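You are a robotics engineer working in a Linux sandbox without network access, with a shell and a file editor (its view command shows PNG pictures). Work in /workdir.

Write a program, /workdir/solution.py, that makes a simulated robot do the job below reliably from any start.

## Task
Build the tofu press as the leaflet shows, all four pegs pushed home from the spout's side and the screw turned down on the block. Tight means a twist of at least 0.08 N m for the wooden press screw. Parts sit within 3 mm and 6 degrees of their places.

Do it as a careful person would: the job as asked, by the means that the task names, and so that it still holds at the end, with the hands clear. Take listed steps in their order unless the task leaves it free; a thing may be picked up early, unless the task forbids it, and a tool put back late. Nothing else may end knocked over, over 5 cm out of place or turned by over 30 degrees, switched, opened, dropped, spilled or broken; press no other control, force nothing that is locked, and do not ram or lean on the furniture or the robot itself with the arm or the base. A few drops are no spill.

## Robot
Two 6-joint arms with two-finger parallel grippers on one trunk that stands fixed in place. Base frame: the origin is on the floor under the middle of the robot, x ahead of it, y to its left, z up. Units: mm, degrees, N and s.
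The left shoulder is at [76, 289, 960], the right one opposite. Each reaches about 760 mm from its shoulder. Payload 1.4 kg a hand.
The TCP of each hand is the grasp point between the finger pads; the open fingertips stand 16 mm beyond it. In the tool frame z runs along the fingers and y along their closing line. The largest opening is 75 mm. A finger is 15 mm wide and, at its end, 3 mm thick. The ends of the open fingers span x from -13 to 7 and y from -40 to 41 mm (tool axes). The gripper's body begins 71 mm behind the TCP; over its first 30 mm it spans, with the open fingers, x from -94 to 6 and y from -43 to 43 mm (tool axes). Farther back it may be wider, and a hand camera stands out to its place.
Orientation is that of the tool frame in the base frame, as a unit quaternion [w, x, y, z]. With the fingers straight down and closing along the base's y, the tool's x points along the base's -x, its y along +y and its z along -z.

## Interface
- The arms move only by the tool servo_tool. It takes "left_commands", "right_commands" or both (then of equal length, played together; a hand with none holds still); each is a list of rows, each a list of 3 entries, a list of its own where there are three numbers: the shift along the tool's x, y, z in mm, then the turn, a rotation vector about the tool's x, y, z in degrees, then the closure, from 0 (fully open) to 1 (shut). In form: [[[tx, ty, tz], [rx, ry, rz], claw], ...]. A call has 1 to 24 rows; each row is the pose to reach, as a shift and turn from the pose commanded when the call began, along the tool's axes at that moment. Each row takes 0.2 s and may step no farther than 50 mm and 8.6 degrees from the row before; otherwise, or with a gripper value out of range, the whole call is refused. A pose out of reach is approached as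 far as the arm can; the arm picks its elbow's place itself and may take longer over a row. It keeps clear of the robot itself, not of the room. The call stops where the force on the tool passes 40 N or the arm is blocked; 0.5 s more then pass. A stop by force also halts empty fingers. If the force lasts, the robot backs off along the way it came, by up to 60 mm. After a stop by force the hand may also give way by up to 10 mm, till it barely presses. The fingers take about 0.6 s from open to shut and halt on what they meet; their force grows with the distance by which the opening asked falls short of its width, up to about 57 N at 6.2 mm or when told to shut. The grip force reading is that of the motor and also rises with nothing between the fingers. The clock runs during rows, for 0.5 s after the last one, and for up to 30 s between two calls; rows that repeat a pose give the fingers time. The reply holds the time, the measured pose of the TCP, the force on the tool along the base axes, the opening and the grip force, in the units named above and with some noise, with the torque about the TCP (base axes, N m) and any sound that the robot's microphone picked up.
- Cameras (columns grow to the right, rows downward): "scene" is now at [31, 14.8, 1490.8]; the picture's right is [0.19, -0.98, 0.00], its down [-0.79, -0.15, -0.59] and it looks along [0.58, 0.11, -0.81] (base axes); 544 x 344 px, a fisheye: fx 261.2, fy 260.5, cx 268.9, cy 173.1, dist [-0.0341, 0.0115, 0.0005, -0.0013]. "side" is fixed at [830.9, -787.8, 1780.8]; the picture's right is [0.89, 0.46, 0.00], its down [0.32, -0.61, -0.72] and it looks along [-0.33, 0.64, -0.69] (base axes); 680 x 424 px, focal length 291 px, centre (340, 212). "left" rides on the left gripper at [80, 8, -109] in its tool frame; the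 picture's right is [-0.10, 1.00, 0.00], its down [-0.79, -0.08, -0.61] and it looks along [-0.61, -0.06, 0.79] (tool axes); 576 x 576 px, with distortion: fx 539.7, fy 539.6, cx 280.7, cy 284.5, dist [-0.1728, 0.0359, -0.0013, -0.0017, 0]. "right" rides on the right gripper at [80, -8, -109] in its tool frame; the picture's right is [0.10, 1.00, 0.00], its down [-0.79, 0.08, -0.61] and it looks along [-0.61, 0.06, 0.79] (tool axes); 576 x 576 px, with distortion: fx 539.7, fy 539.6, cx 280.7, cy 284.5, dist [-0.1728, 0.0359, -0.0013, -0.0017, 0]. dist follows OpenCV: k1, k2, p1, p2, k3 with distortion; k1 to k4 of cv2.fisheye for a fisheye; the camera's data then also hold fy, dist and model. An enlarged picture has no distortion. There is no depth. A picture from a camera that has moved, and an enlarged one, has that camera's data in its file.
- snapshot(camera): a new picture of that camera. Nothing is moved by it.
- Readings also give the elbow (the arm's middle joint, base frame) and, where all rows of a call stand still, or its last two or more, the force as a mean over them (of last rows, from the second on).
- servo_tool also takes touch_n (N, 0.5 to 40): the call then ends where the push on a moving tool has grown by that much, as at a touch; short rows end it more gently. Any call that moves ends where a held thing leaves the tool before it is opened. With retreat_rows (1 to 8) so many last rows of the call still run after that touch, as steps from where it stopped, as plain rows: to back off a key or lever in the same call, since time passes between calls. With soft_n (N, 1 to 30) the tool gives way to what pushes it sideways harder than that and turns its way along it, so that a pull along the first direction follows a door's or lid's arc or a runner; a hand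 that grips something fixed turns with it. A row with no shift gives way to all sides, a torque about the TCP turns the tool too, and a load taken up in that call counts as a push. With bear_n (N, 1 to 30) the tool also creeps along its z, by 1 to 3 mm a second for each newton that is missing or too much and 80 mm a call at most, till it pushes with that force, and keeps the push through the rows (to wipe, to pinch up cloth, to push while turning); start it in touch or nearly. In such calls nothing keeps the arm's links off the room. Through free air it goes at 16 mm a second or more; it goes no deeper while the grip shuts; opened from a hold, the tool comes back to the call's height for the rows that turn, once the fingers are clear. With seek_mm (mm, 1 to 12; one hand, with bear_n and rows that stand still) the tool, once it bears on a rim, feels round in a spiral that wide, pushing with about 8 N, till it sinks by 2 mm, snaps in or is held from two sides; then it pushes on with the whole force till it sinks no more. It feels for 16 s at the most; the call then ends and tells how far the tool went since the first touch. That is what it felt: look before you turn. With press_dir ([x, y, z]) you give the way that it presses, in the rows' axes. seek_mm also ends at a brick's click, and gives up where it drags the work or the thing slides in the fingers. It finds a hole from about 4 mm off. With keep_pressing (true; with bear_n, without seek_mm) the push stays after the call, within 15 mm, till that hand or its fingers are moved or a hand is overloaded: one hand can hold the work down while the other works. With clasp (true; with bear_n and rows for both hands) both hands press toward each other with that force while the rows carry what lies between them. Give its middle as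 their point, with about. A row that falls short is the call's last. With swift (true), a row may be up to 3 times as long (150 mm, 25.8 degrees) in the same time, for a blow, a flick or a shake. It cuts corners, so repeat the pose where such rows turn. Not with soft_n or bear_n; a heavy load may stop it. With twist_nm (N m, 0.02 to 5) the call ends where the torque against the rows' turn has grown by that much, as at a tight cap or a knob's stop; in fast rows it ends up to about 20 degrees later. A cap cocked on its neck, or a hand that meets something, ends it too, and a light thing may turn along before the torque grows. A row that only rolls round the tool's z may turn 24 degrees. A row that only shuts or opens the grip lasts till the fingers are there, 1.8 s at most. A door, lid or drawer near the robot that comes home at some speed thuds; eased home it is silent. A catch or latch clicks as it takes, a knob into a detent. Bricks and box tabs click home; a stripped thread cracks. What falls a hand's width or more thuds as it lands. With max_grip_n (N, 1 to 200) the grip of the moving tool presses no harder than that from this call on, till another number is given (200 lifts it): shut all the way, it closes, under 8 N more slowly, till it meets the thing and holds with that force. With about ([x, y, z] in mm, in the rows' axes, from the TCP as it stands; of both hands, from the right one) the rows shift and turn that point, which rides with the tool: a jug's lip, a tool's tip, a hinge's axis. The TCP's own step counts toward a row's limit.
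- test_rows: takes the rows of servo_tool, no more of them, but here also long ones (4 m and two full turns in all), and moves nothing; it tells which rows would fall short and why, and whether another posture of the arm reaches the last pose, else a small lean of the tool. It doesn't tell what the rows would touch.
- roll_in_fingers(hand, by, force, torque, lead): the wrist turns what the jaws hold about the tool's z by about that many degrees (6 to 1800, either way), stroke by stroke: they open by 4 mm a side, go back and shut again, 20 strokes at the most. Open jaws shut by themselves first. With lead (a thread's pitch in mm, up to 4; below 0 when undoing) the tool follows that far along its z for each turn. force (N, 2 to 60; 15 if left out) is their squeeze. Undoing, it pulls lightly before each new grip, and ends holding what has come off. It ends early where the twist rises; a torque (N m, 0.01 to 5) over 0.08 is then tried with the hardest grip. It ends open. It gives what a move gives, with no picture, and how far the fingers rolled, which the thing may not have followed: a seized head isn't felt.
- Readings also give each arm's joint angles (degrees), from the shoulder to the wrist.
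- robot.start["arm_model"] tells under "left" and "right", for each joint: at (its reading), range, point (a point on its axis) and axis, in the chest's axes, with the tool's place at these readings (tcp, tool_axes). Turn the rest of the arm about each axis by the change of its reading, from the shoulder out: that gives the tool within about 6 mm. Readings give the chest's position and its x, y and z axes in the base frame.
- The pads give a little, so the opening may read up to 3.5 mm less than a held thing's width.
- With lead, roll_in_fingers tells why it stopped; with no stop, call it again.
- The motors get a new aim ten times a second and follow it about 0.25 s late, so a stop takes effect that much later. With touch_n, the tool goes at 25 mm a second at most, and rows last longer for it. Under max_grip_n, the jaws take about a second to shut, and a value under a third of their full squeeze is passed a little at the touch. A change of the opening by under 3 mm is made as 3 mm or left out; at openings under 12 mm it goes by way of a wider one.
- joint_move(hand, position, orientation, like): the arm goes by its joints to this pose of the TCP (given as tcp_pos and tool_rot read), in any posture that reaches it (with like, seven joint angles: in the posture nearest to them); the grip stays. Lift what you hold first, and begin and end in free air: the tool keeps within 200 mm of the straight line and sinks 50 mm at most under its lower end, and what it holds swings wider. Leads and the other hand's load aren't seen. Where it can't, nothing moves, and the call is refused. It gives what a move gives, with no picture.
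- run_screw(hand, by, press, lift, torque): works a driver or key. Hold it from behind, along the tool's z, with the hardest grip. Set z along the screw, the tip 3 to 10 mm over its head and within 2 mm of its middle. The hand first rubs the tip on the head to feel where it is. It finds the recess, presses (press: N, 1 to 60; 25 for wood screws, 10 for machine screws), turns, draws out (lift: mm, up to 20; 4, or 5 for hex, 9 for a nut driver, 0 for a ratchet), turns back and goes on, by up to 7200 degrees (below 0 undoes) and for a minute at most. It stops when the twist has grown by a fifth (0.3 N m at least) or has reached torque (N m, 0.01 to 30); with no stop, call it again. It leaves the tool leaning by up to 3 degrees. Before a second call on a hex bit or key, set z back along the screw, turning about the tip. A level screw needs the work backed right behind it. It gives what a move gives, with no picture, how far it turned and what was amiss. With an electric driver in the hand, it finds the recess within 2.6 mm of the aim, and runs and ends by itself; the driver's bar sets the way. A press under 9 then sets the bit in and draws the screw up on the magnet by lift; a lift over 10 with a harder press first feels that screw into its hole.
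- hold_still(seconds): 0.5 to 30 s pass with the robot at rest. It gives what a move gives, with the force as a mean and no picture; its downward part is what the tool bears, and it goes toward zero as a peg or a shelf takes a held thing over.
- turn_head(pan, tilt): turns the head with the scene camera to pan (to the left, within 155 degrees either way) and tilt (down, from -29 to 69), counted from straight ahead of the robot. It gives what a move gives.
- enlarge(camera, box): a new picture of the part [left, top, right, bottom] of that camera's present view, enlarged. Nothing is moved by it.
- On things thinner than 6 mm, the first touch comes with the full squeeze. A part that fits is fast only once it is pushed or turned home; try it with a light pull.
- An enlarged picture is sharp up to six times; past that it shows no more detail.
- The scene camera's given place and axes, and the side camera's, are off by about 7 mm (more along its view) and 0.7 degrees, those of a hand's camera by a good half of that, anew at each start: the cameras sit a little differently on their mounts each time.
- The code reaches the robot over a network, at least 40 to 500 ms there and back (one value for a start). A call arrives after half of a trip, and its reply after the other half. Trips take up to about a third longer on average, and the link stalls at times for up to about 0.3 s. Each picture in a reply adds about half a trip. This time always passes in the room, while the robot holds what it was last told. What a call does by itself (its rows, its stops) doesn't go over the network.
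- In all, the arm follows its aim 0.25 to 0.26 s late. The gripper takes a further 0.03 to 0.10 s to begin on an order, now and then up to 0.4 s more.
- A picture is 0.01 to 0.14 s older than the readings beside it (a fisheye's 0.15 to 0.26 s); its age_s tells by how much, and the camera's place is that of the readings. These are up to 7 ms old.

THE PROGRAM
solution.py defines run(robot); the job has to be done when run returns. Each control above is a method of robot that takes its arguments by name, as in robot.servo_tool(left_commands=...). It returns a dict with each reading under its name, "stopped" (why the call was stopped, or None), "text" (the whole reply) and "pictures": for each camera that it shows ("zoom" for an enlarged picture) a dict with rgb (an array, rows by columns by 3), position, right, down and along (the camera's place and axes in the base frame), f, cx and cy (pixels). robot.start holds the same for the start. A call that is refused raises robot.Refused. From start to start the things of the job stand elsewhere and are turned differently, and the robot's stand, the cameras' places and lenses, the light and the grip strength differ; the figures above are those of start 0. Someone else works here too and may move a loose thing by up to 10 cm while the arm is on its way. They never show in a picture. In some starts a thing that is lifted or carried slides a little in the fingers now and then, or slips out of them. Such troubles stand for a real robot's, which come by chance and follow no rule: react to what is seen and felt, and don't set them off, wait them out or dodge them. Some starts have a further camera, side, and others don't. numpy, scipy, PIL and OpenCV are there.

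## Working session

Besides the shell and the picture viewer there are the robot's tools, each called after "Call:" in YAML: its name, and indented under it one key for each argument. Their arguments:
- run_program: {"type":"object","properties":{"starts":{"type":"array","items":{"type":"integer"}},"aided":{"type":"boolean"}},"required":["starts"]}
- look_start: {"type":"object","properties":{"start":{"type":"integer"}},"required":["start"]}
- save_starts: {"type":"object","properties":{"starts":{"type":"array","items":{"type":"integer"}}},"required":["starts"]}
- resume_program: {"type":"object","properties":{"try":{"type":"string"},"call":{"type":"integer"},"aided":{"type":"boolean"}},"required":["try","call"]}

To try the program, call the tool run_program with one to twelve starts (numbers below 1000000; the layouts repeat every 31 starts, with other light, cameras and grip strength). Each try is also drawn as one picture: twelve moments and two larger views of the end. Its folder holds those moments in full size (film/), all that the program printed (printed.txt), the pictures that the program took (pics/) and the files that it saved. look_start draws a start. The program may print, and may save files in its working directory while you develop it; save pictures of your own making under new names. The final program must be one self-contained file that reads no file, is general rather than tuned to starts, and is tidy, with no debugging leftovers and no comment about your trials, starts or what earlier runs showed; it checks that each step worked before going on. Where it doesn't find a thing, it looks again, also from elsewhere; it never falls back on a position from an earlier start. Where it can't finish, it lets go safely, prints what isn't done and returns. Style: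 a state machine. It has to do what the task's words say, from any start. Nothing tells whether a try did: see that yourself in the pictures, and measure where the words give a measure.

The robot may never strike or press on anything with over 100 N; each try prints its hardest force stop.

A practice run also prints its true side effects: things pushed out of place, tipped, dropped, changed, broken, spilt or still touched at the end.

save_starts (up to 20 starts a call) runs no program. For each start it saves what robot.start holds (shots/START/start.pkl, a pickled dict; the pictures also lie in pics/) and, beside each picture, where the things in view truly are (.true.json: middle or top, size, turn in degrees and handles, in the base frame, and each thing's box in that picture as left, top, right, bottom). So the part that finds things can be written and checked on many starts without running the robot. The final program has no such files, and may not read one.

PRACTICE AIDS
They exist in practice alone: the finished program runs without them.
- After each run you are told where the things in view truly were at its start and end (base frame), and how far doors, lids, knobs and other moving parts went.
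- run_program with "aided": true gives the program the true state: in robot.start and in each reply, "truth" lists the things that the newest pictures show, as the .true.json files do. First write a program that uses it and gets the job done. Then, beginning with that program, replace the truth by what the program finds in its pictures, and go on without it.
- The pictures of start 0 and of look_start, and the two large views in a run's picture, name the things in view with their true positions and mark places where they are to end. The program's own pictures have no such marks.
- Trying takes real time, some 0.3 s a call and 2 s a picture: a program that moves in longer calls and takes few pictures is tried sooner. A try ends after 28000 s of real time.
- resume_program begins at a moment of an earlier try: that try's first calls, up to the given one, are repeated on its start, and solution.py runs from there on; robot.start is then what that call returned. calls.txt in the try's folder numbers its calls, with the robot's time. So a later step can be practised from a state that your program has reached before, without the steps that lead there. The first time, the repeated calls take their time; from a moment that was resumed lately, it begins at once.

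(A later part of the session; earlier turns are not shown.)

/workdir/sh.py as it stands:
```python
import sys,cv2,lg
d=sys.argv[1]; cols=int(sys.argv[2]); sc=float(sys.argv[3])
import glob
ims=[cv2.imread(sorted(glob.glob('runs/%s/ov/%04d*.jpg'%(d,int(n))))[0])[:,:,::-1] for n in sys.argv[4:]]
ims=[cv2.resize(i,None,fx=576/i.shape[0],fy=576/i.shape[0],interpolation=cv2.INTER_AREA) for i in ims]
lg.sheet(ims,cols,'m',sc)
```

```bash
cd /workdir; grep "^ 22[12] " runs/027_start142/dev.txt | cut -c1-200;  awk '$1>=92 && $1<=260' runs/025_start159/dev.txt | grep -v "    move" | sed 's/tips.*//; s/  */ /g' | cut -c1-190
```

```text
 221  384.5     move r 2 err [-0.7 -0.8 -2.6] [-0.2  0.2 -0.1] push [-0. -0. -0.] bias [-0.   0.  -0.1  0.3 -0.1 -0.1] F [0.4 0.6 1.2]  w 11.0
 221  384.5   PRESS rel [-0.9 -1.  31.4] [-0.2  0.2 -0.1] tips [-0.9 -1.1 31.1]
 222  384.5   look right 0.4s right:88 base:85 long:86 long:82 end:56 hand [-0.3  1.   1.2][-0.2 -0.   0.1] | end b[-0.7  0.1  2.9][-0.1 -2.9  0.2]
 92 184.1 look left 0.1s left:67 base:74 long:72 long:65 block:32 hand [ 0.3 -0.2 1.3][ 0. -0.1 -0. ] | base[9. 2.7 0. ][ 0. -0.1 1.4]
 92 184.1 CHOOSE
 92 184.1 PLAN long board left cost 1.3 w17 [604.1 247.8 803.9] [ 0.5 0. -0.9] step 0 (-1, -1) 0
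 92 184.1 FETCH
 95 189.2 look left 0.2s left:66 long:79 long:78 end:84 hand [-0.6 0.9 0.2][0.2 0.2 0. ] | 
 97 190.9 look left 0.1s left:65 long:83 long:85 end:87 hand [0.4 0.2 0.3][ 0. -0.1 0. ] | 
 100 194.9 jaws (0,) -> 16.5 hand [ 0. -0.2 -0.2][ 0.1 -0. 0. ]
 102 196.7 look left 0.1s left:68 long:86 long:48 hand [-0.5 -1.1 -0.4][-0. 0.2 -0.1] | 
 102 196.7 FIT
 103 201.3 STOPPED stopped in row 19 (left hand): the held thing left the tool; the commanded pose is now the measured one
 104 202.1 TROUBLE: the left arm was stopped: stopped in row 19 (left hand): the held thing left the tool; the commanded pose is now the measured one
 104 202.1 TROUBLE
 104 202.1 RECOVER
 109 212.2 look head 0.7s base:70 long!13 | 
 113 212.2 survey 12s missing [] moved []
 113 212.2 INSPECT
 114 212.2 look head 0.2s right:90 base:65 uprig:65 uprig:69 | 
 115 212.2 look head 0.2s left:87 base:64 long:81 long:80 block:72 | 
 115 212.2 STATE pegs [] tight False
 115 212.2 CHOOSE
 115 212.2 PLAN long board left cost 3.4 w17 [653.6 248.1 813.4] [ 0.5 0. -0.9] step 0 (-1, -1) 0
 115 212.2 FETCH
 117 231.6 look left 0.1s left:66 long:80 long:78 hand [-0.3 1.3 -0.4][0.1 0.1 0. ] | 
 119 233.6 look left 0.1s left:63 long:77 long:78 hand [ 0.2 -1.3 0.4][-0. 0. -0.2] | 
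 123 238.5 jaws (0,) -> 16.7 hand [ 0.1 0.8 -0. ][-0. 0. 0.]
 125 240.3 look left 0.2s left:68 long!20 long:81 hand [-0.8 -1.1 -1.3][-0. 0.2 -0.2] | 
 125 240.3 FIT
 127 245.7 look left 0.9s right:71 base!35 uprig:70 uprig:77 long:77 hand [ 0.3 -0.3 2. ][-0.1 0. 0. ] | 
 128 245.7 look head 0.2s base:75 | 
 130 248.6 look left 0.7s right:66 base:40 uprig:71 uprig:77 long:76 hand [ 1.1 -1.4 0.6][ 0.2 -0.1 -0.2] | 
 131 248.6 look head 0.1s base:76 | 
 131 248.6 OBSERVE rel [ 6.9 -0.3 23.2] [ 1.3 -14.9 0. ] 
 135 254.7 ALIGN rel [ 7.4 0.1 20.5] [ 0.9 -15. 0.4] 
 136 259.1 ENTER rel [11.1 -0.9 15. ] [ 0.6 -2.7 -0.5] 
 137 260.3 PRESS rel [10.3 -0.3 15.7] [ 0.2 -1.9 -0.2] 
 138 260.3 look left 0.8s right:75 base:40 uprig:77 uprig:77 long:72 hand [-0.1 0.1 1.4][-0.1 -0.1 0. ] | long [-0.3 0.5 -0.8][-0.5 -0.1 0.1]
 139 260.3 look head 0.2s base:68 long:46 | 
 139 260.3 OBSERVE rel [10.1 0. 17.7] [ 0.5 -2.2 -0. ] 
 140 262.6 WITHDRAW rel [10. -0. 18.6] [ 0.7 -2.4 0. ] 
 142 264.6 look left 0.9s right:58 base:45 uprig:70 uprig:80 long:69 hand [1.6 1.6 0.3][-0. 0.1 0.2] | 
 143 264.6 look head 0.1s base:75 | 
 143 264.6 OBSERVE rel [ 8.8 0.3 20.2] [ 0.9 -14.6 0.5] 
 147 271.0 ALIGN rel [ 7.6 -1. 19.2] [ 0.7 -15.3 0.3] 
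 148 275.5 ENTER rel [10.8 -1.2 12.1] [ 0.5 -2.5 -1. ] 
 149 276.7 PRESS rel [11.7 1. 11.1] [ 0.3 -2. -0.7] 
 150 276.7 look left 0.2s right:79 base:55 uprig:76 uprig:81 long:63 hand [1. 0.2 1.2][ 0.3 -0.2 0. ] | 
 151 276.7 look head 0.1s base:75 long:86 | 
 151 276.7 OBSERVE rel [13. 1.6 13.1] [ 0.8 -2.4 -0.8] 
 152 278.3 WITHDRAW rel [12.3 0.9 14.1] [ 1. -2.6 -0.8] 
 154 280.3 look left 1.0s right:63 base!39 uprig:77 uprig:78 long:63 hand [1.2 1.6 0.1][ 0.1 -0. 0.1] | 
 155 280.3 look head 0.1s base:78 | 
 156 280.3 look head 0.1s base:79 | 
 156 280.3 OBSERVE rel [ 9.1 3.3 17.1] [ 0.8 -14.9 0.7] 
 160 286.8 ALIGN rel [ 7.2 1.6 18.8] [ 1.3 -15.1 0.4] 
 161 291.0 ENTER rel [10.4 -1.7 9.1] [-0.5 -2. -0.2] 
 162 292.4 PRESS rel [10.8 -2.8 7. ] [-0.3 -2.4 -0.1] 
 163 292.4 look left 0.1s right:77 base:56 uprig:75 uprig:77 long:79 hand [2.8 3.1 0.6][-0.1 -0.1 0.4] | 
 164 292.4 look head 0.2s base:74 | 
 164 292.4 OBSERVE rel [13.1 0.5 7.6] [-0.4 -2.6 0.3] 
 165 294.0 WITHDRAW rel [13.4 1.1 9.4] [-0.3 -2.8 0.3] 
 167 296.0 look left 1.0s right:60 base:42 uprig:72 uprig:74 long:76 hand [ 0.6 1.1 -0.1][0. 0.2 0.2] | 
 168 296.0 look head 0.1s base:76 | 
 168 296.0 OBSERVE rel [ 8.1 0.1 19.8] [ 1.1 -15.3 0.3] 
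 172 302.1 ALIGN rel [-4.4 0.5 11.5] [ 1.4 -12.3 -1.1] 
 173 306.1 ENTER rel [-3.1 -2.6 7.3] [-0. 0. -0.6] 
 174 307.3 PRESS rel [-2.1 -0.2 6. ] [-0. 0.1 -0.2] 
 175 307.3 look left 0.1s right:74 base:67 uprig:81 uprig:76 long:76 hand [-0.9 -2.1 1.6][-0.1 -0. -0.4] | 
 176 307.3 look head 0.2s base:62 long:79 | 
 176 307.3 OBSERVE rel [-2.6 -2.5 7.3] [-0.2 0.3 -0.6] 
 177 311.7 PRESS rel [-4.6 -6.1 6.6] [-0.6 0.6 -0.5] 
 178 316.1 PRESS rel [-5.9 -6.1 5.8] [-0.7 0.7 0.1] 
 179 316.1 look left 0.2s right:76 base:69 uprig:79 uprig:77 long:77 hand [2.5 2.5 0.5][ 0.1 -0.1 0.3] | 
 180 316.1 look head 0.2s base:62 long:80 | 
 180 316.1 OBSERVE rel [-4.6 -2.9 7. ] [-0.4 0.8 0.6] 
 181 317.9 WITHDRAW rel [-3.3 -2.2 9. ] [-0.1 0.7 -0.2] 
 181 317.9 TROUBLE: the long board does not go in
 181 317.9 TROUBLE
 181 317.9 RECOVER
 181 317.9 PUT_DOWN
 183 323.3 look left 0.2s left:68 long!33 long:82 hand [-1.8 -3.2 -2.3][-0.1 0.2 -0.2] | 
 187 329.7 jaws (np.float64(29.3),) -> 29.8 hand [-3.3 -2.2 -3.8][-0.6 0.9 -0.3]
 189 331.7 look left 0.7s left:72 base!11 long!0 long:74 hand [-0.8 -1.3 -0. ][-0. 0.1 -0.2] | long [-4.6 -3.2 -0. ][ 0. 0. -0.3]
 190 331.7 look head 0.1s base:68 | 
 190 331.7 RECOVER
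 197 340.4 survey 20s missing [] moved [('long board', array([-20.2, -8.4, 0.4]))]
 197 340.4 INSPECT
 198 340.4 look head 0.1s right:90 base:67 uprig:66 uprig:68 | 
 199 340.4 look head 0.2s left:88 base:69 long:78 long:80 block:38 | 
 199 340.4 STATE pegs [] tight False
 199 340.4 CHOOSE
 199 340.4 PLAN long board left cost 3.5 w17 [634.1 412.9 813.9] [ 0.5 0. -0.9] step 0 (-1, -1) 0
 199 340.4 FETCH
 201 365.7 look left 0.2s left:56 long:85 long:85 end:93 hand [1.3 0.2 1.5][-0.1 -0.2 0.2] | 
 203 367.7 look left 0.1s left:54 long:81 long:82 end:94 hand [ 0.6 -1.2 0.5][-0.1 0. -0.1] | 
 209 375.6 jaws (0,) -> 16.7 hand [-0. 0.3 0. ][0.1 0. 0. ]
 211 377.4 look left 0.5s left:54 long!1 long:85 hand [ 0.4 -1. 0.6][-0. 0.1 -0.1] | 
 211 377.4 FIT
 213 383.4 look left 0.3s left:71 base:56 long!0 long:80 hand [ 0.1 -1.5 1.1][ 0.2 0.2 -0.6] | 
 215 385.3 look left 0.3s left:75 base:54 long!0 long:80 hand [ 1.2 -0.2 0.6][ 0.1 0.1 -0.1] | 
 216 385.3 look head 0.2s base:62 long:69 | 
 216 385.3 OBSERVE rel [ 5.3 2.5 15.8] [ 1.5 -14. 0.3] 
 218 387.9 ALIGN rel [ 3.3 1.2 16.7] [ 1.3 -14.1 0.1] 
 219 392.1 ENTER rel [-0.3 -3.7 5.5] [-1. -0.2 -0.1] 
 220 393.3 PRESS rel [-0.5 -3.2 4.2] [-0.8 -0.1 -0.1] 
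 221 393.3 look left 0.3s left:84 base:67 long!0 long:75 hand [ 1.3 -1.7 1.4][-0.2 -0.1 -0.2] | 
 222 393.3 look head 0.2s base:65 long:83 | 
 222 393.3 OBSERVE rel [ 0.8 -4.7 6.1] [-1. -0.2 -0.2] 
 223 397.5 PRESS rel [-1. -1.1 -0.6] [0.4 0.3 0.2] 
 224 397.5 look left 0.2s left:76 base:65 long!0 long:74 hand [1.1 1.5 0.3][0.1 0.1 0.1] | 
 225 397.5 look head 0.2s base:67 long:82 | 
 225 397.5 OBSERVE rel [ 0.3 0.5 -0.1] [0.3 0.4 0.3] 
 227 400.1 jaws (np.float64(25.3),) -> 25.7 hand [0.4 0.4 0.2][-0. 0. -0.]
 229 402.3 look left 1.1s left:82 base:51 long!0 long:82 hand [0.9 0.7 0.3][-0.1 -0. 0.2] | 
 229 402.3 SEATED long board [0.3 0.2 0.5] [-0.2 0.1 0.2]
 229 402.3 CHOOSE
 229 402.3 RECOVER
 236 411.4 survey 13s missing [] moved [('long board', array([-159.9, -624.2, 17.6]))]
 236 411.4 INSPECT
 237 411.4 look head 0.2s right:90 base:67 uprig:66 uprig:68 long:82 | 
 238 411.4 look head 0.2s left:86 base:69 long:79 block:43 | 
 238 411.4 STATE pegs [] tight False
 238 411.4 CHOOSE
 238 411.4 TROUBLE: the long board is out of reach
 238 411.4 TROUBLE
 238 411.4 RECOVER
 242 411.4 survey 13s missing [] moved []
 242 411.4 INSPECT
 243 411.4 look head 0.2s right:90 base:67 uprig:64 uprig:70 long:82 | 
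 244 411.4 look head 0.2s left:86 base:69 long:78 block:49 | 
 244 411.4 STATE pegs [] tight False
 244 411.4 CHOOSE
 244 411.4 PLAN long board right cost 15.6 w17 [ 502.9 -212.9 818.1] [ 0.1 0.1 -1. ] step None None 0
 244 411.4 FETCH
 246 473.4 look right 1.1s right:83 base:91 uprig:85 uprig:89 lid:71 long!23 hand [ 0.2 -1.9 -0.2][-0.1 -0.1 -0.3] | 
 247 473.4 look head 1.0s right:87 beam:77 uprig:74 lid:84 long:44 screw:61 | long [-0.7 0.7 1.5][0.4 0.3 0.3]
 249 477.8 look right 1.2s right:85 base:75 uprig:81 uprig:88 lid:62 long!15 hand [-0.6 1.6 -0.1][-0. -0. 0.2] | 
 250 477.8 look head 0.8s right:92 beam:79 uprig:72 lid:79 long:44 screw:66 | 
 254 484.4 jaws (0,) -> 0.0 hand [-0.1 0.1 -0.2][ 0.1 -0. 0. ]
 255 485.4 jaws (np.float64(27.3),) -> 27.0 hand [ 0.1 -0. 0.1][-0. 0. -0.]
 255 485.4 TROUBLE: the right hand has missed the long board
 255 485.4 TROUBLE
 255 485.4 RECOVER
```

```bash
cd /workdir; python3 sh.py 025_start159 4 0.75 102 109 114 115 127 130 213 216; cp pics/m.png pics/m1.png; python3 sh.py 025_start159 1 1.0 113 236
```

```text
(no output)
```

View /workdir/pics/m1.png

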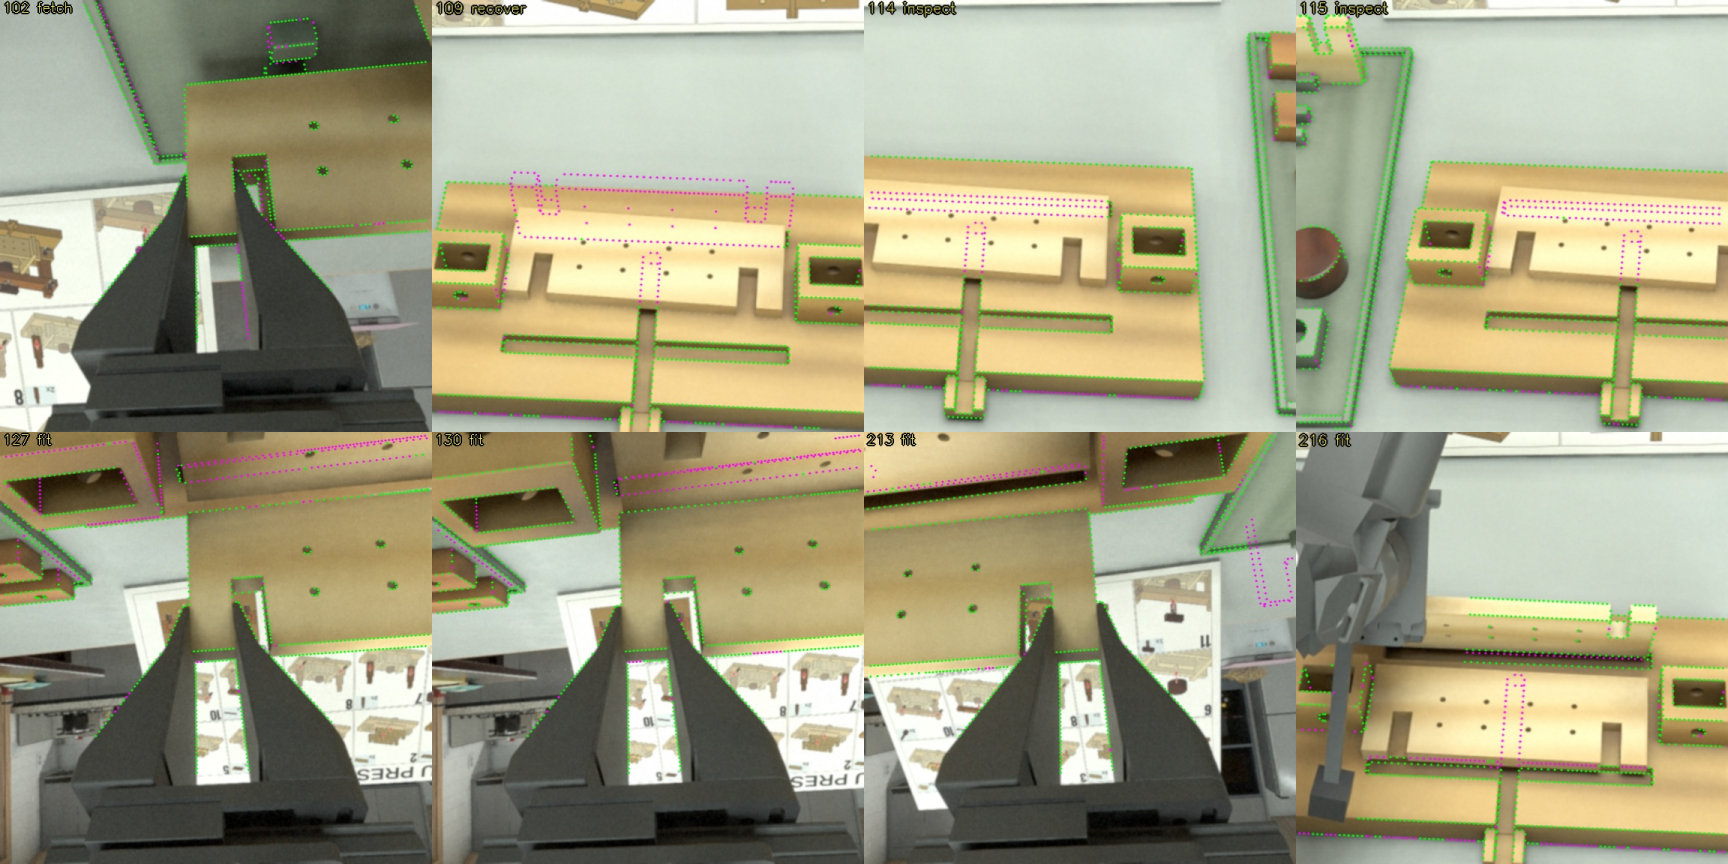

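View /workdir/pics/m.png

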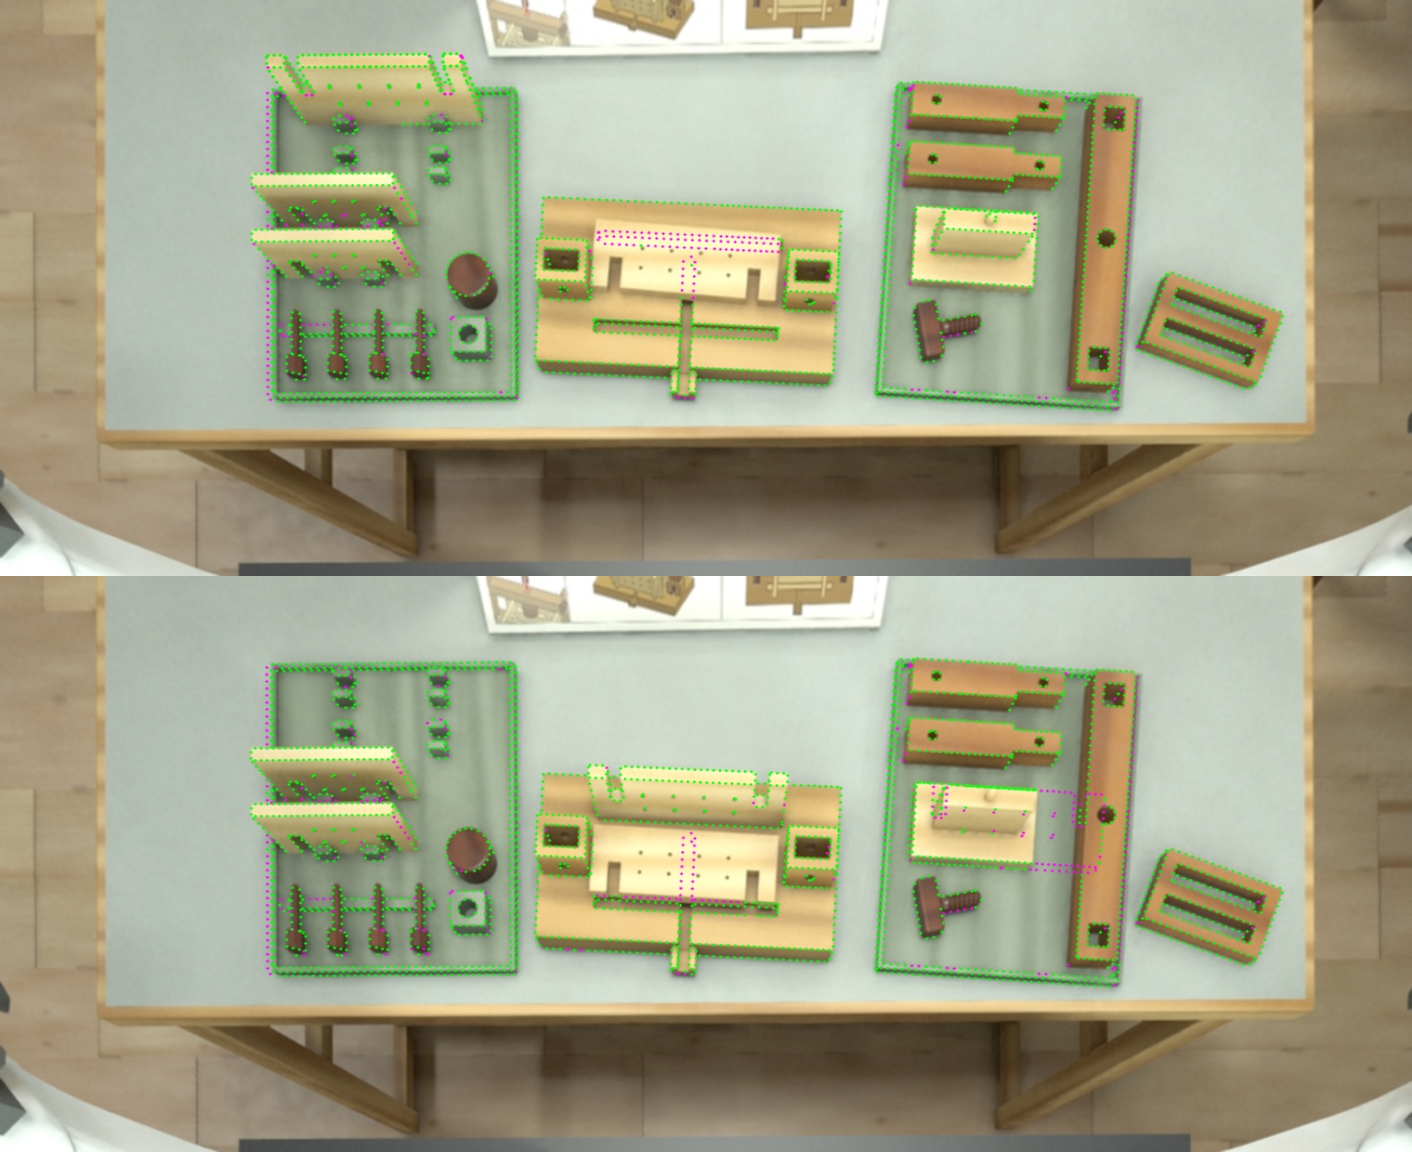

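```bash
cd /workdir; ls; wc -l src/*; cat src/50_survey.py
```

```text
a1.py
a2.py
a3.py
a4.py
a5.py
a6.py
a7.py
a8.py
b1.py
b2.py
body2.pkl
bp.py
build.sh
c1.py
dbg.py
dev.sh
devprog.py
e_a.py
e_b.py
e_c.py
e_d.py
e_e.py
e_f.py
e_g.py
e_h.py
e_i.py
e_j.py
e_k.py
e_l.py
e_m.py
e_n.py
e_o.py
e_p.py
ed.py
f1.py
f2.py
fake.py
fin.py
fing.pkl
fits_beam.pkl
fits_block.pkl
fits_end_board.pkl
fits_grate.pkl
fits_lid.pkl
fits_long_board.pkl
fits_peg.pkl
fits_screw.pkl
fits_upright.pkl
ft.out
ft.sh
fv.py
g1.py
g2.py
g3.py
g4.py
g5.py
g6.py
g7.py
g8.py
g9.py
h1.py
h2.py
h3.py
h4.py
h5.py
h6.py
h7.py
h8.py
h9.py
i1.py
i2.py
i3.py
i4.py
i5.py
i6.py
j1.py
j10.py
j2.py
j3.py
j4.py
j5.py
j6.py
j7.py
j8.py
j9.py
k1.py
k10.py
k11.py
k12.py
k13.py
k14.py
k15.py
k16.py
k2.py
k3.py
k4.py
k5.py
k6.py
k7.py
k8.py
k9.py
kin0.py
lg.py
m1.py
m2.py
m2a.out
m2b.out
m3.py
m4.py
m5.py
mkw.py
mkw2.py
mont.py
mounts.pkl
mv.py
o1.txt
o2.txt
ov.py
p1.py
ph.py
pics
pk2png.py
prog.py
q1.py
q1a.pkl
q1b.pkl
q2.pkl
q2.py
q3.py
q4.py
q5.py
r_cross.py
rp.py
runs
s1.py
s2.py
s_bang.py
sh.py
shots
smalls.pkl
smoke.py
solution.py
src
src_bak1
src_bak2
src_bak3
src_bak4
src_bak5
src_bak6
src_bak7
src_bak8
st.py
start0
sv.pkl
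sv0.py
sv1.py
sv2.pkl
sv2.py
t1.py
t2.py
t3.py
t4.py
t5.py
t6.py
t_cross.py
tr.py
v.sh
v1.py
v2.py
v3.py
w_66.pkl
w_71.pkl
wi.py
wi2.py
worlds
xl.py
   239 src/10_geometry.py
   198 src/20_parts.py
   375 src/30_belief.py
   291 src/40_arm.py
   206 src/50_survey.py
   285 src/55_world.py
   414 src/60_plan.py
   376 src/70_skills.py
   202 src/80_machine.py
    22 src/e1.py
    48 src/e2.py
    68 src/e3.py
    36 src/e4.py
    38 src/e5.py
    39 src/e6.py
    21 src/e7.py
    16 src/e8.py
    25 src/x_base.py
   154 src/x_dev.py
    31 src/x_kin.py
    12 src/x_log.py
    21 src/x_y.py
  3117 total


# ---------------------------------------------------------------- finding things on the table

class Survey:
    """The head's pictures, joined into a plan view of the table, in which parts are searched by colour and outline."""
    NEAR, FAR, HALF = 170, 790, 760
    HUES = {"pale": (53, 90), "honey": (52, 68), "brown": (30, 51), "red": (2, 32)}

    def __init__(self, world, tiles):
        self.world, self.earlier = world, {part: [part.world()] for part in world.known()}
        at, down = np.array(tiles[0]["position"], float), np.c_[-EY, -EX, -EZ]
        f = at[2] - world.table.pose[2, 3]
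        view = dict(f=f, cx=self.HALF - at[1], cy=self.FAR - at[0])
        size = (2 * self.HALF, self.FAR - self.NEAR)
        total, weights = 0, 0
        for tile in tiles:
            warp = self._lens(view) @ down.T @ camera_pose(tile)[:3, :3] @ np.linalg.inv(self._lens(tile))
            rows, columns = (np.minimum(np.arange(n), np.arange(n)[::-1]) / n for n in tile["rgb"].shape[:2])
            weight = (np.minimum.outer(rows, columns) * tile["f"] / 500).astype(np.float32) ** 4
            weight = cv2.warpPerspective(weight, warp, size)[..., None]
            total, weights = total + weight * cv2.warpPerspective(tile["rgb"], warp, size), weights + weight
        eye = world.plan_eye
        eye.pose = inverse(camera_pose(tiles[0])) @ frame(at, down)
        self.picture = Picture(dict(view, rgb=total / (weights + 1e-12)), eye)
        self._colours()
        eye.tones = world.head.tones = eye.tones[:1] + self.picture.tones(self.clearings())

    @staticmethod
    def _lens(data):
        return np.array([[data["f"], 0, data["cx"] - 0.5], [0, data["f"], data["cy"] - 0.5], [0, 0, 1]])

    def _colours(self):
        """Maps of how well each spot has each of the kit's tints, judged against the bare table, the commonest light hue."""
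        small = cv2.resize(self.picture.rgb, None, fx=1 / 3, fy=1 / 3, interpolation=cv2.INTER_AREA) + 4
        hue = np.log(small[..., :2] / small[..., 1:])
        hues, lights = hue[40:-50, 60:-60], small[40:-50, 60:-60, 1]
        counts, levels, _ = np.histogram2d(*hues[lights >= np.percentile(lights, 60)].T, 70, [(-0.35, 0.35)] * 2)
        commonest = levels[list(np.unravel_index(cv2.GaussianBlur(counts, (0, 0), 2).argmax(), counts.shape))]
        table = (np.abs(hues - commonest).max(2) < 0.07) & (lights >= np.median(lights))
        hue -= np.median(hues[table], 0)
        light = small[..., 1] / np.median(lights[table])
        self.bare = cv2.erode(np.uint8((np.linalg.norm(hue, axis=2) < 0.045) & (light > 0.6) & (light < 1.15)), np.ones((3, 3)))
        _, labels, stats, _ = cv2.connectedComponentsWithStats(self.bare)
        patches = np.isin(labels, 1 + np.flatnonzero(stats[1:, 4] > 0.15 * stats[1:, 4].max()))
        self.top = cv2.fillConvexPoly(np.zeros_like(self.bare), cv2.convexHull(cv2.findNonZero(np.uint8(patches))), 1)
        angle, strength = np.degrees(np.arctan2(hue[..., 1], hue[..., 0])), np.linalg.norm(hue, axis=2)
        wood = np.clip((strength - 0.1) / 0.08, 0, 1) * (0.35 + 0.65 * self.top)
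        self.tints = {name: wood * np.clip(1 + np.minimum(angle - lo, hi - angle) / 5, 0, 1)
                      for name, (lo, hi) in self.HUES.items()}
        self.tints["red"] = np.maximum(self.tints["red"], (light < 0.4) * (angle < 45) * (hue[..., 0] > 0.08) * self.top)
        self.tints["green"] = np.clip((hue[..., 1] - hue[..., 0] - 0.04) / 0.05, 0, 1) * (hue[..., 0] < 0.02)

    def ground(self, cells, height=0.0):
        """Points at a height over the table that cells (column, row) of the shrunk maps show."""
        picture, eye = self.picture, self.picture.eye.world()
        rays = np.c_[(3 * cells + 1 - picture.centre) / picture.f, np.ones(len(cells))] @ eye[:3, :3].T
        return eye[:3, 3] + rays * (self.world.table.pose[2, 3] + height - eye[2, 3]) / rays[:, 2:]

    def front(self):
        """Slope and offset of the table's front edge, as x against y."""
        columns = np.flatnonzero(self.top.any(0))
        columns = columns[len(columns) // 4:-len(columns) // 4]
        edge = self.ground(np.c_[columns, len(self.top) - self.top[::-1, columns].argmax(0)])
        return np.polyfit(edge[:, 1], edge[:, 0], 1)

    def outline(self):
        """The corners of the table's top, as far as it is in view."""
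        return self.ground(cv2.convexHull(cv2.findNonZero(self.top))[:, 0])[:, :2].astype(np.float32)

    def clearings(self):
        """Points all over the bare part of the table."""
        return self.ground(3 * np.argwhere(cv2.erode(self.bare * self.top, np.ones((9, 9)))[::3, ::3])[:, ::-1])

    def _area(self, body):
        mask = np.zeros(self.top.shape, np.uint8)
        for lo, hi in body.shape.hull:
            corners = carry(body.world(), np.array(list(itertools.product(*zip(lo - 1.5, hi + 1.5)))))
            cells = np.round((self.picture.project(corners)[0] - 1) / 3).astype(np.int32)
            cv2.fillConvexPoly(mask, cv2.convexHull(cells), 1)
        return mask

    def _unexplained(self, part):
        """The map of a part's tint, faded where known things account for it."""
        tint = self.tints[part.shape.tint]
        for body in self.world.known() + [self.world.leaflet]:
            if body.shape.tint != "green" and part not in body.chain():
                tint = tint * (1 - self._area(body) * {"paper": 1, "honey": 0.8}.get(body.shape.tint, 0.6))
        return tint.astype(np.float32)

    def _spots(self, part, tint):
        """Where a part's middle may be: on a grid, near its tint and over the table."""
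        _, width, size = np.sort(part.shape.hi - part.shape.lo) / 3
        near, around = (cv2.blur(tint * self.top, (int(span),) * 2) for span in (min(width, 60), size))
        cells = np.argwhere((near > 0.22) & (around * size > 0.2 * width))[:, ::-1]
        cells = cells[(cells % (1 if width < 10 else 2) == 0).all(1)]
        return cells[cells[:, 0] > self.top.shape[1] / 2] if part.name == "right tray" else (
            cells[cells[:, 0] < self.top.shape[1] / 2] if part.name == "left tray" else cells)

    def _matches(self, part, tint, R, spots):
        """How well the part, resting in this attitude, fits the picture at each of some spots near each other."""
        T = part.kind.resting(R, spots.mean(0))
        rows = part.shape.outline(carry(inverse(T), self.picture.eye.world()[:3, 3]))
        rows = rows[::len(rows) // 150 + 1]
        outward = rows[:, 6:9] + rows[:, 9:12]
        seen = ~part.shape.hides(carry(inverse(T), self.picture.eye.world()[:3, 3]), rows[:, :3] + 0.25 * outward)
        rows, outward = rows[seen], outward[seen]
        pixel, depth = self.picture.project(carry(T, rows[:, :3]))
        along, out = (self.picture.project(carry(T, rows[:, :3] + 0.1 * v))[0] - pixel for v in (rows[:, 3:6], outward))
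        normal = unit(np.c_[-along[:, 1], along[:, 0]])
        normal *= np.sign((normal * out).sum(1, keepdims=True))
        layer = np.round(np.arctan2(normal[:, 1], normal[:, 0]) * 8 / np.pi).astype(int) % 8
        slides = self.picture.project(spots)[0] - self.picture.project(spots.mean(0))[0]
        cells = np.float32((pixel + slides[:, None] * (depth.max() / depth)[:, None] + 0.5) / 3)
        maps, score = self.picture.oriented(), 0
        for image, step, weight, plane in ((maps, 0, 1.2, layer), (tint, -1, 0.7, 0), (tint, 1.6, -0.35 * rows[:, 12], 0)):
            x, y = np.moveaxis((cells + np.float32(step * normal)).astype(np.int32), -1, 0)
            flat = (plane * tint.shape[0] + np.clip(y, 0, tint.shape[0] - 1)) * tint.shape[1] + np.clip(x, 0, tint.shape[1] - 1)
            score = score + (image.ravel()[flat] * weight).mean(1)
        return score

    def _guesses(self, part, tint, attitudes, count, propped):
        cells, found = self._spots(part, tint), []
        patch = (cells // (70, 110)) @ (1, 100)
        for group in (cells[patch == key] for key in np.unique(patch)):
            for R in attitudes:
                spots = self.ground(group, np.ptp(part.shape.corners @ R[2]) / 2 + 5 + 6 * propped)
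                spots[:, 2] = self.world.level(spots, part) + 6 * propped
                scores = self._matches(part, tint, R, spots)
                found += [(scores[k], R, spots[k]) for k in np.argsort(-scores)[:6]]
        found.sort(key=lambda entry: -entry[0])
        guesses = []
        for _, R, spot in found[:300]:
            T, sight = part.kind.resting(R, spot), self.picture.eye.world()[:3, 3] - spot
            T = shifted(T, self.world.perch(part, T) * sight / sight[2])
            if all(part.kind.apart(T, other) > 14 for other in guesses) and self.world.overlap(part, T) < 5 + 20 * propped:
                guesses.append(T)
                if len(guesses) == count:
                    break
        return guesses

    def worth(self, part, others):
        """How well the picture bears out a part where it is believed to be, from 0 to 1."""
        marks = Marks(self.picture, [part], others)
        if len(marks.point) < 8:
            return 0.0
        offsets, likely = self.picture.edges_near(marks, 4)
        edges = (likely * np.exp(-0.5 * (offsets / 1.3) ** 2)).max(1)
        inside = (marks.pixel - 3 * marks.normal - 1) / 3
        tint = sample(self.tints[part.shape.tint].astype(np.float32), inside[:, :1], inside[:, 1:])[:, 0]
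        return float((edges * (0.15 + 0.85 * tint)).sum() / (len(edges) + 4))

    def _settle(self, part, guess, others, rough, propped=False):
        """Fit a part to the picture from a guess; one that is propped up may be anywhere along the line of sight."""
        if propped:
            part.put(guess, np.zeros(6), self.world.table)
            part.shake([3, 3, 3, 7, 7, 7])
            part.loosen(14 * np.append(unit(self.picture.eye.world()[:3, 3] - part.middle), 0 * EZ)[:, None])
        else:
            self.world.lay(part, guess, 4, 5)
        fit = Fit(self.world.belief, self.picture, [part], others)
        if rough:
            fit.search([part], 2.0)
        fit.refine([5, 3.5] * rough + [2.2, 1.5, 1.5])
        fit.keep()

    def polish(self, tray):
        """A tray's rim has several edges side by side: try it a little to each side and keep the best fit."""
        belief, others, tried = self.world.belief, [body for body in self.world.known() if body is not tray], []
        before = belief.save()
        for x, y in itertools.product((0, -3.5, 3.5, -7, 7), repeat=2):
            self._settle(tray, shifted(tray.world(), (x, y, 0)), others, False)
            tried.append((self.worth(tray, others), belief.save()))
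            belief.restore(before)
        belief.restore(max(tried, key=lambda entry: entry[0])[1])

    def _tried(self, part, attitudes, count, propped=False):
        """Some likely poses, each with its worth and with how much of the part's tint it covers.

        Bare table counts against a tray; being near the place where it was last seen counts for any part.
        """
        belief, others, tried = self.world.belief, self.world.known(), []
        before, tint, earlier = belief.save(), self._unexplained(part), self.earlier.get(part, [])
        guesses = self._guesses(part, tint, attitudes, count, propped) + earlier
        tint -= 2.5 * self.bare * (part in self.world.trays)
        for guess in guesses:
            self._settle(part, guess, others, True, propped)
            worth = self.worth(part, others) - 0.07 * propped + 0.06 * any(part.kind.apart(part.world(), T) < 18 for T in earlier)
            worth *= self.world.overlap(part, part.world()) < 4 + 8 * propped
            tried.append((worth, max((self._area(part) * tint).sum(), 1), part.world(), propped))
            belief.restore(before)
        return tried

    def find(self, part, fallen):
        """Look for a part as it usually lies, in any steady attitude, and propped up if it may have fallen."""
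        kind = part.kind
        usual = [R for R in kind.attitudes if R[2] @ kind.attitudes[0][2] > 0.9]
        tried = self._tried(part, usual, 4)
        if max([0] + [entry[0] for entry in tried]) < 0.66 and len(usual) < len(kind.attitudes):
            tried += self._tried(part, kind.attitudes, 10)
        if fallen and max([0] + [entry[0] for entry in tried]) < 0.72:
            tried += self._tried(part, kind.leanings, 14, True)
        worth, _, pose, propped = max(tried, key=lambda entry: entry[0] * entry[1] ** 0.4, default=(0, 0, None, False))
        if worth > (0.15 if part in self.world.trays else 0.36):
            self._settle(part, pose, self.world.known(), False, propped)
            part.known = True
```

```bash
cd /workdir; cat rp.py; cat k12.py; cat dev.sh; cat build.sh; cat ft.sh
```

```text
# replay helper: rp.load(dir, n) -> world, arm, args, kwargs, with a robot that hands out the logged pictures
import devprog, pickle, glob
from devprog import *
import lg
class Rep:
    class Refused(Exception): pass
    def __init__(s,d):
        s.L={e[2]['n']:e for e in lg.load(d)}; s.n=0
        st=min(s.L); s.start=dict(s.L[st][2])
    def enlarge(s,**k):
        s.n+=1; return dict(pictures=dict(zoom=lg.pic(s.L[s.n][2]['pictures']['zoom'])))
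_R={}
def look_at(d,n):
    r=_R.setdefault(d,None) or Rep(d); _R[d]=r; r.n=n-1
    return loads(open('%s/ck/l%04d.pkl'%(d,n),'rb').read(),r)
def job_at(d,n):
    r=_R.setdefault(d,None) or Rep(d); _R[d]=r; r.n=n
    return loads(open(sorted(glob.glob('%s/ck/j%04d_*.pkl'%(d,n)))[0],'rb').read(),r)
from rp import *
import time
d='runs/024_start30'; r=Rep(d)
job=loads(open(d+'/ck/j0289_recover.pkl','rb').read(),r) if glob.glob(d+'/ck/j0289_recover.pkl') else loads(open(sorted(glob.glob(d+'/ck/j028*_recover.pkl'))[0],'rb').read(),r)
w=job.world; w.study([lg.pic(r.L[k][2]['pictures']['zoom']) for k in range(290,294)])
print([p.name for p in w.parts if not p.known])
t=time.time(); s=job.choose(); m=job.move
print('  ',s, (m.arm.name,m.part.name,round(m.cost,1),m.end[:3,3].round(),job.step is not None) if isinstance(m,Move) else m and (m[0].name,m[1].middle.round(),m[3].round()),'%.1fs'%(time.time()-t))
#!/bin/bash
# dev.sh 'extra python' : builds the instrumented solution.py
cd /workdir; ./build.sh; cat prog.py src/x_dev.py > devprog.py; (cat devprog.py; echo "$1") > solution.py; python -c "import ast;ast.parse(open('solution.py').read())"
#!/bin/bash
cd /workdir; cat src/[0-9]*.py > prog.py
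#!/bin/bash
./build.sh; export OMP_NUM_THREADS=1; timeout -s INT 1100 python -u fake.py ${1:-$(seq 0 2 30)} > o1.txt 2>&1 & timeout -s INT 1100 python -u fake.py ${2:-$(seq 1 2 29)} >o2.txt 2>&1; wait
cat o1.txt o2.txt | awk '/cost +[0-6]\./ && !/(peg|board).*ASIDE/ {next} /RAKE right upright|Not done: screw not tight|^stroke|^cpu/ {next} {print}' | cut -c1-150
```

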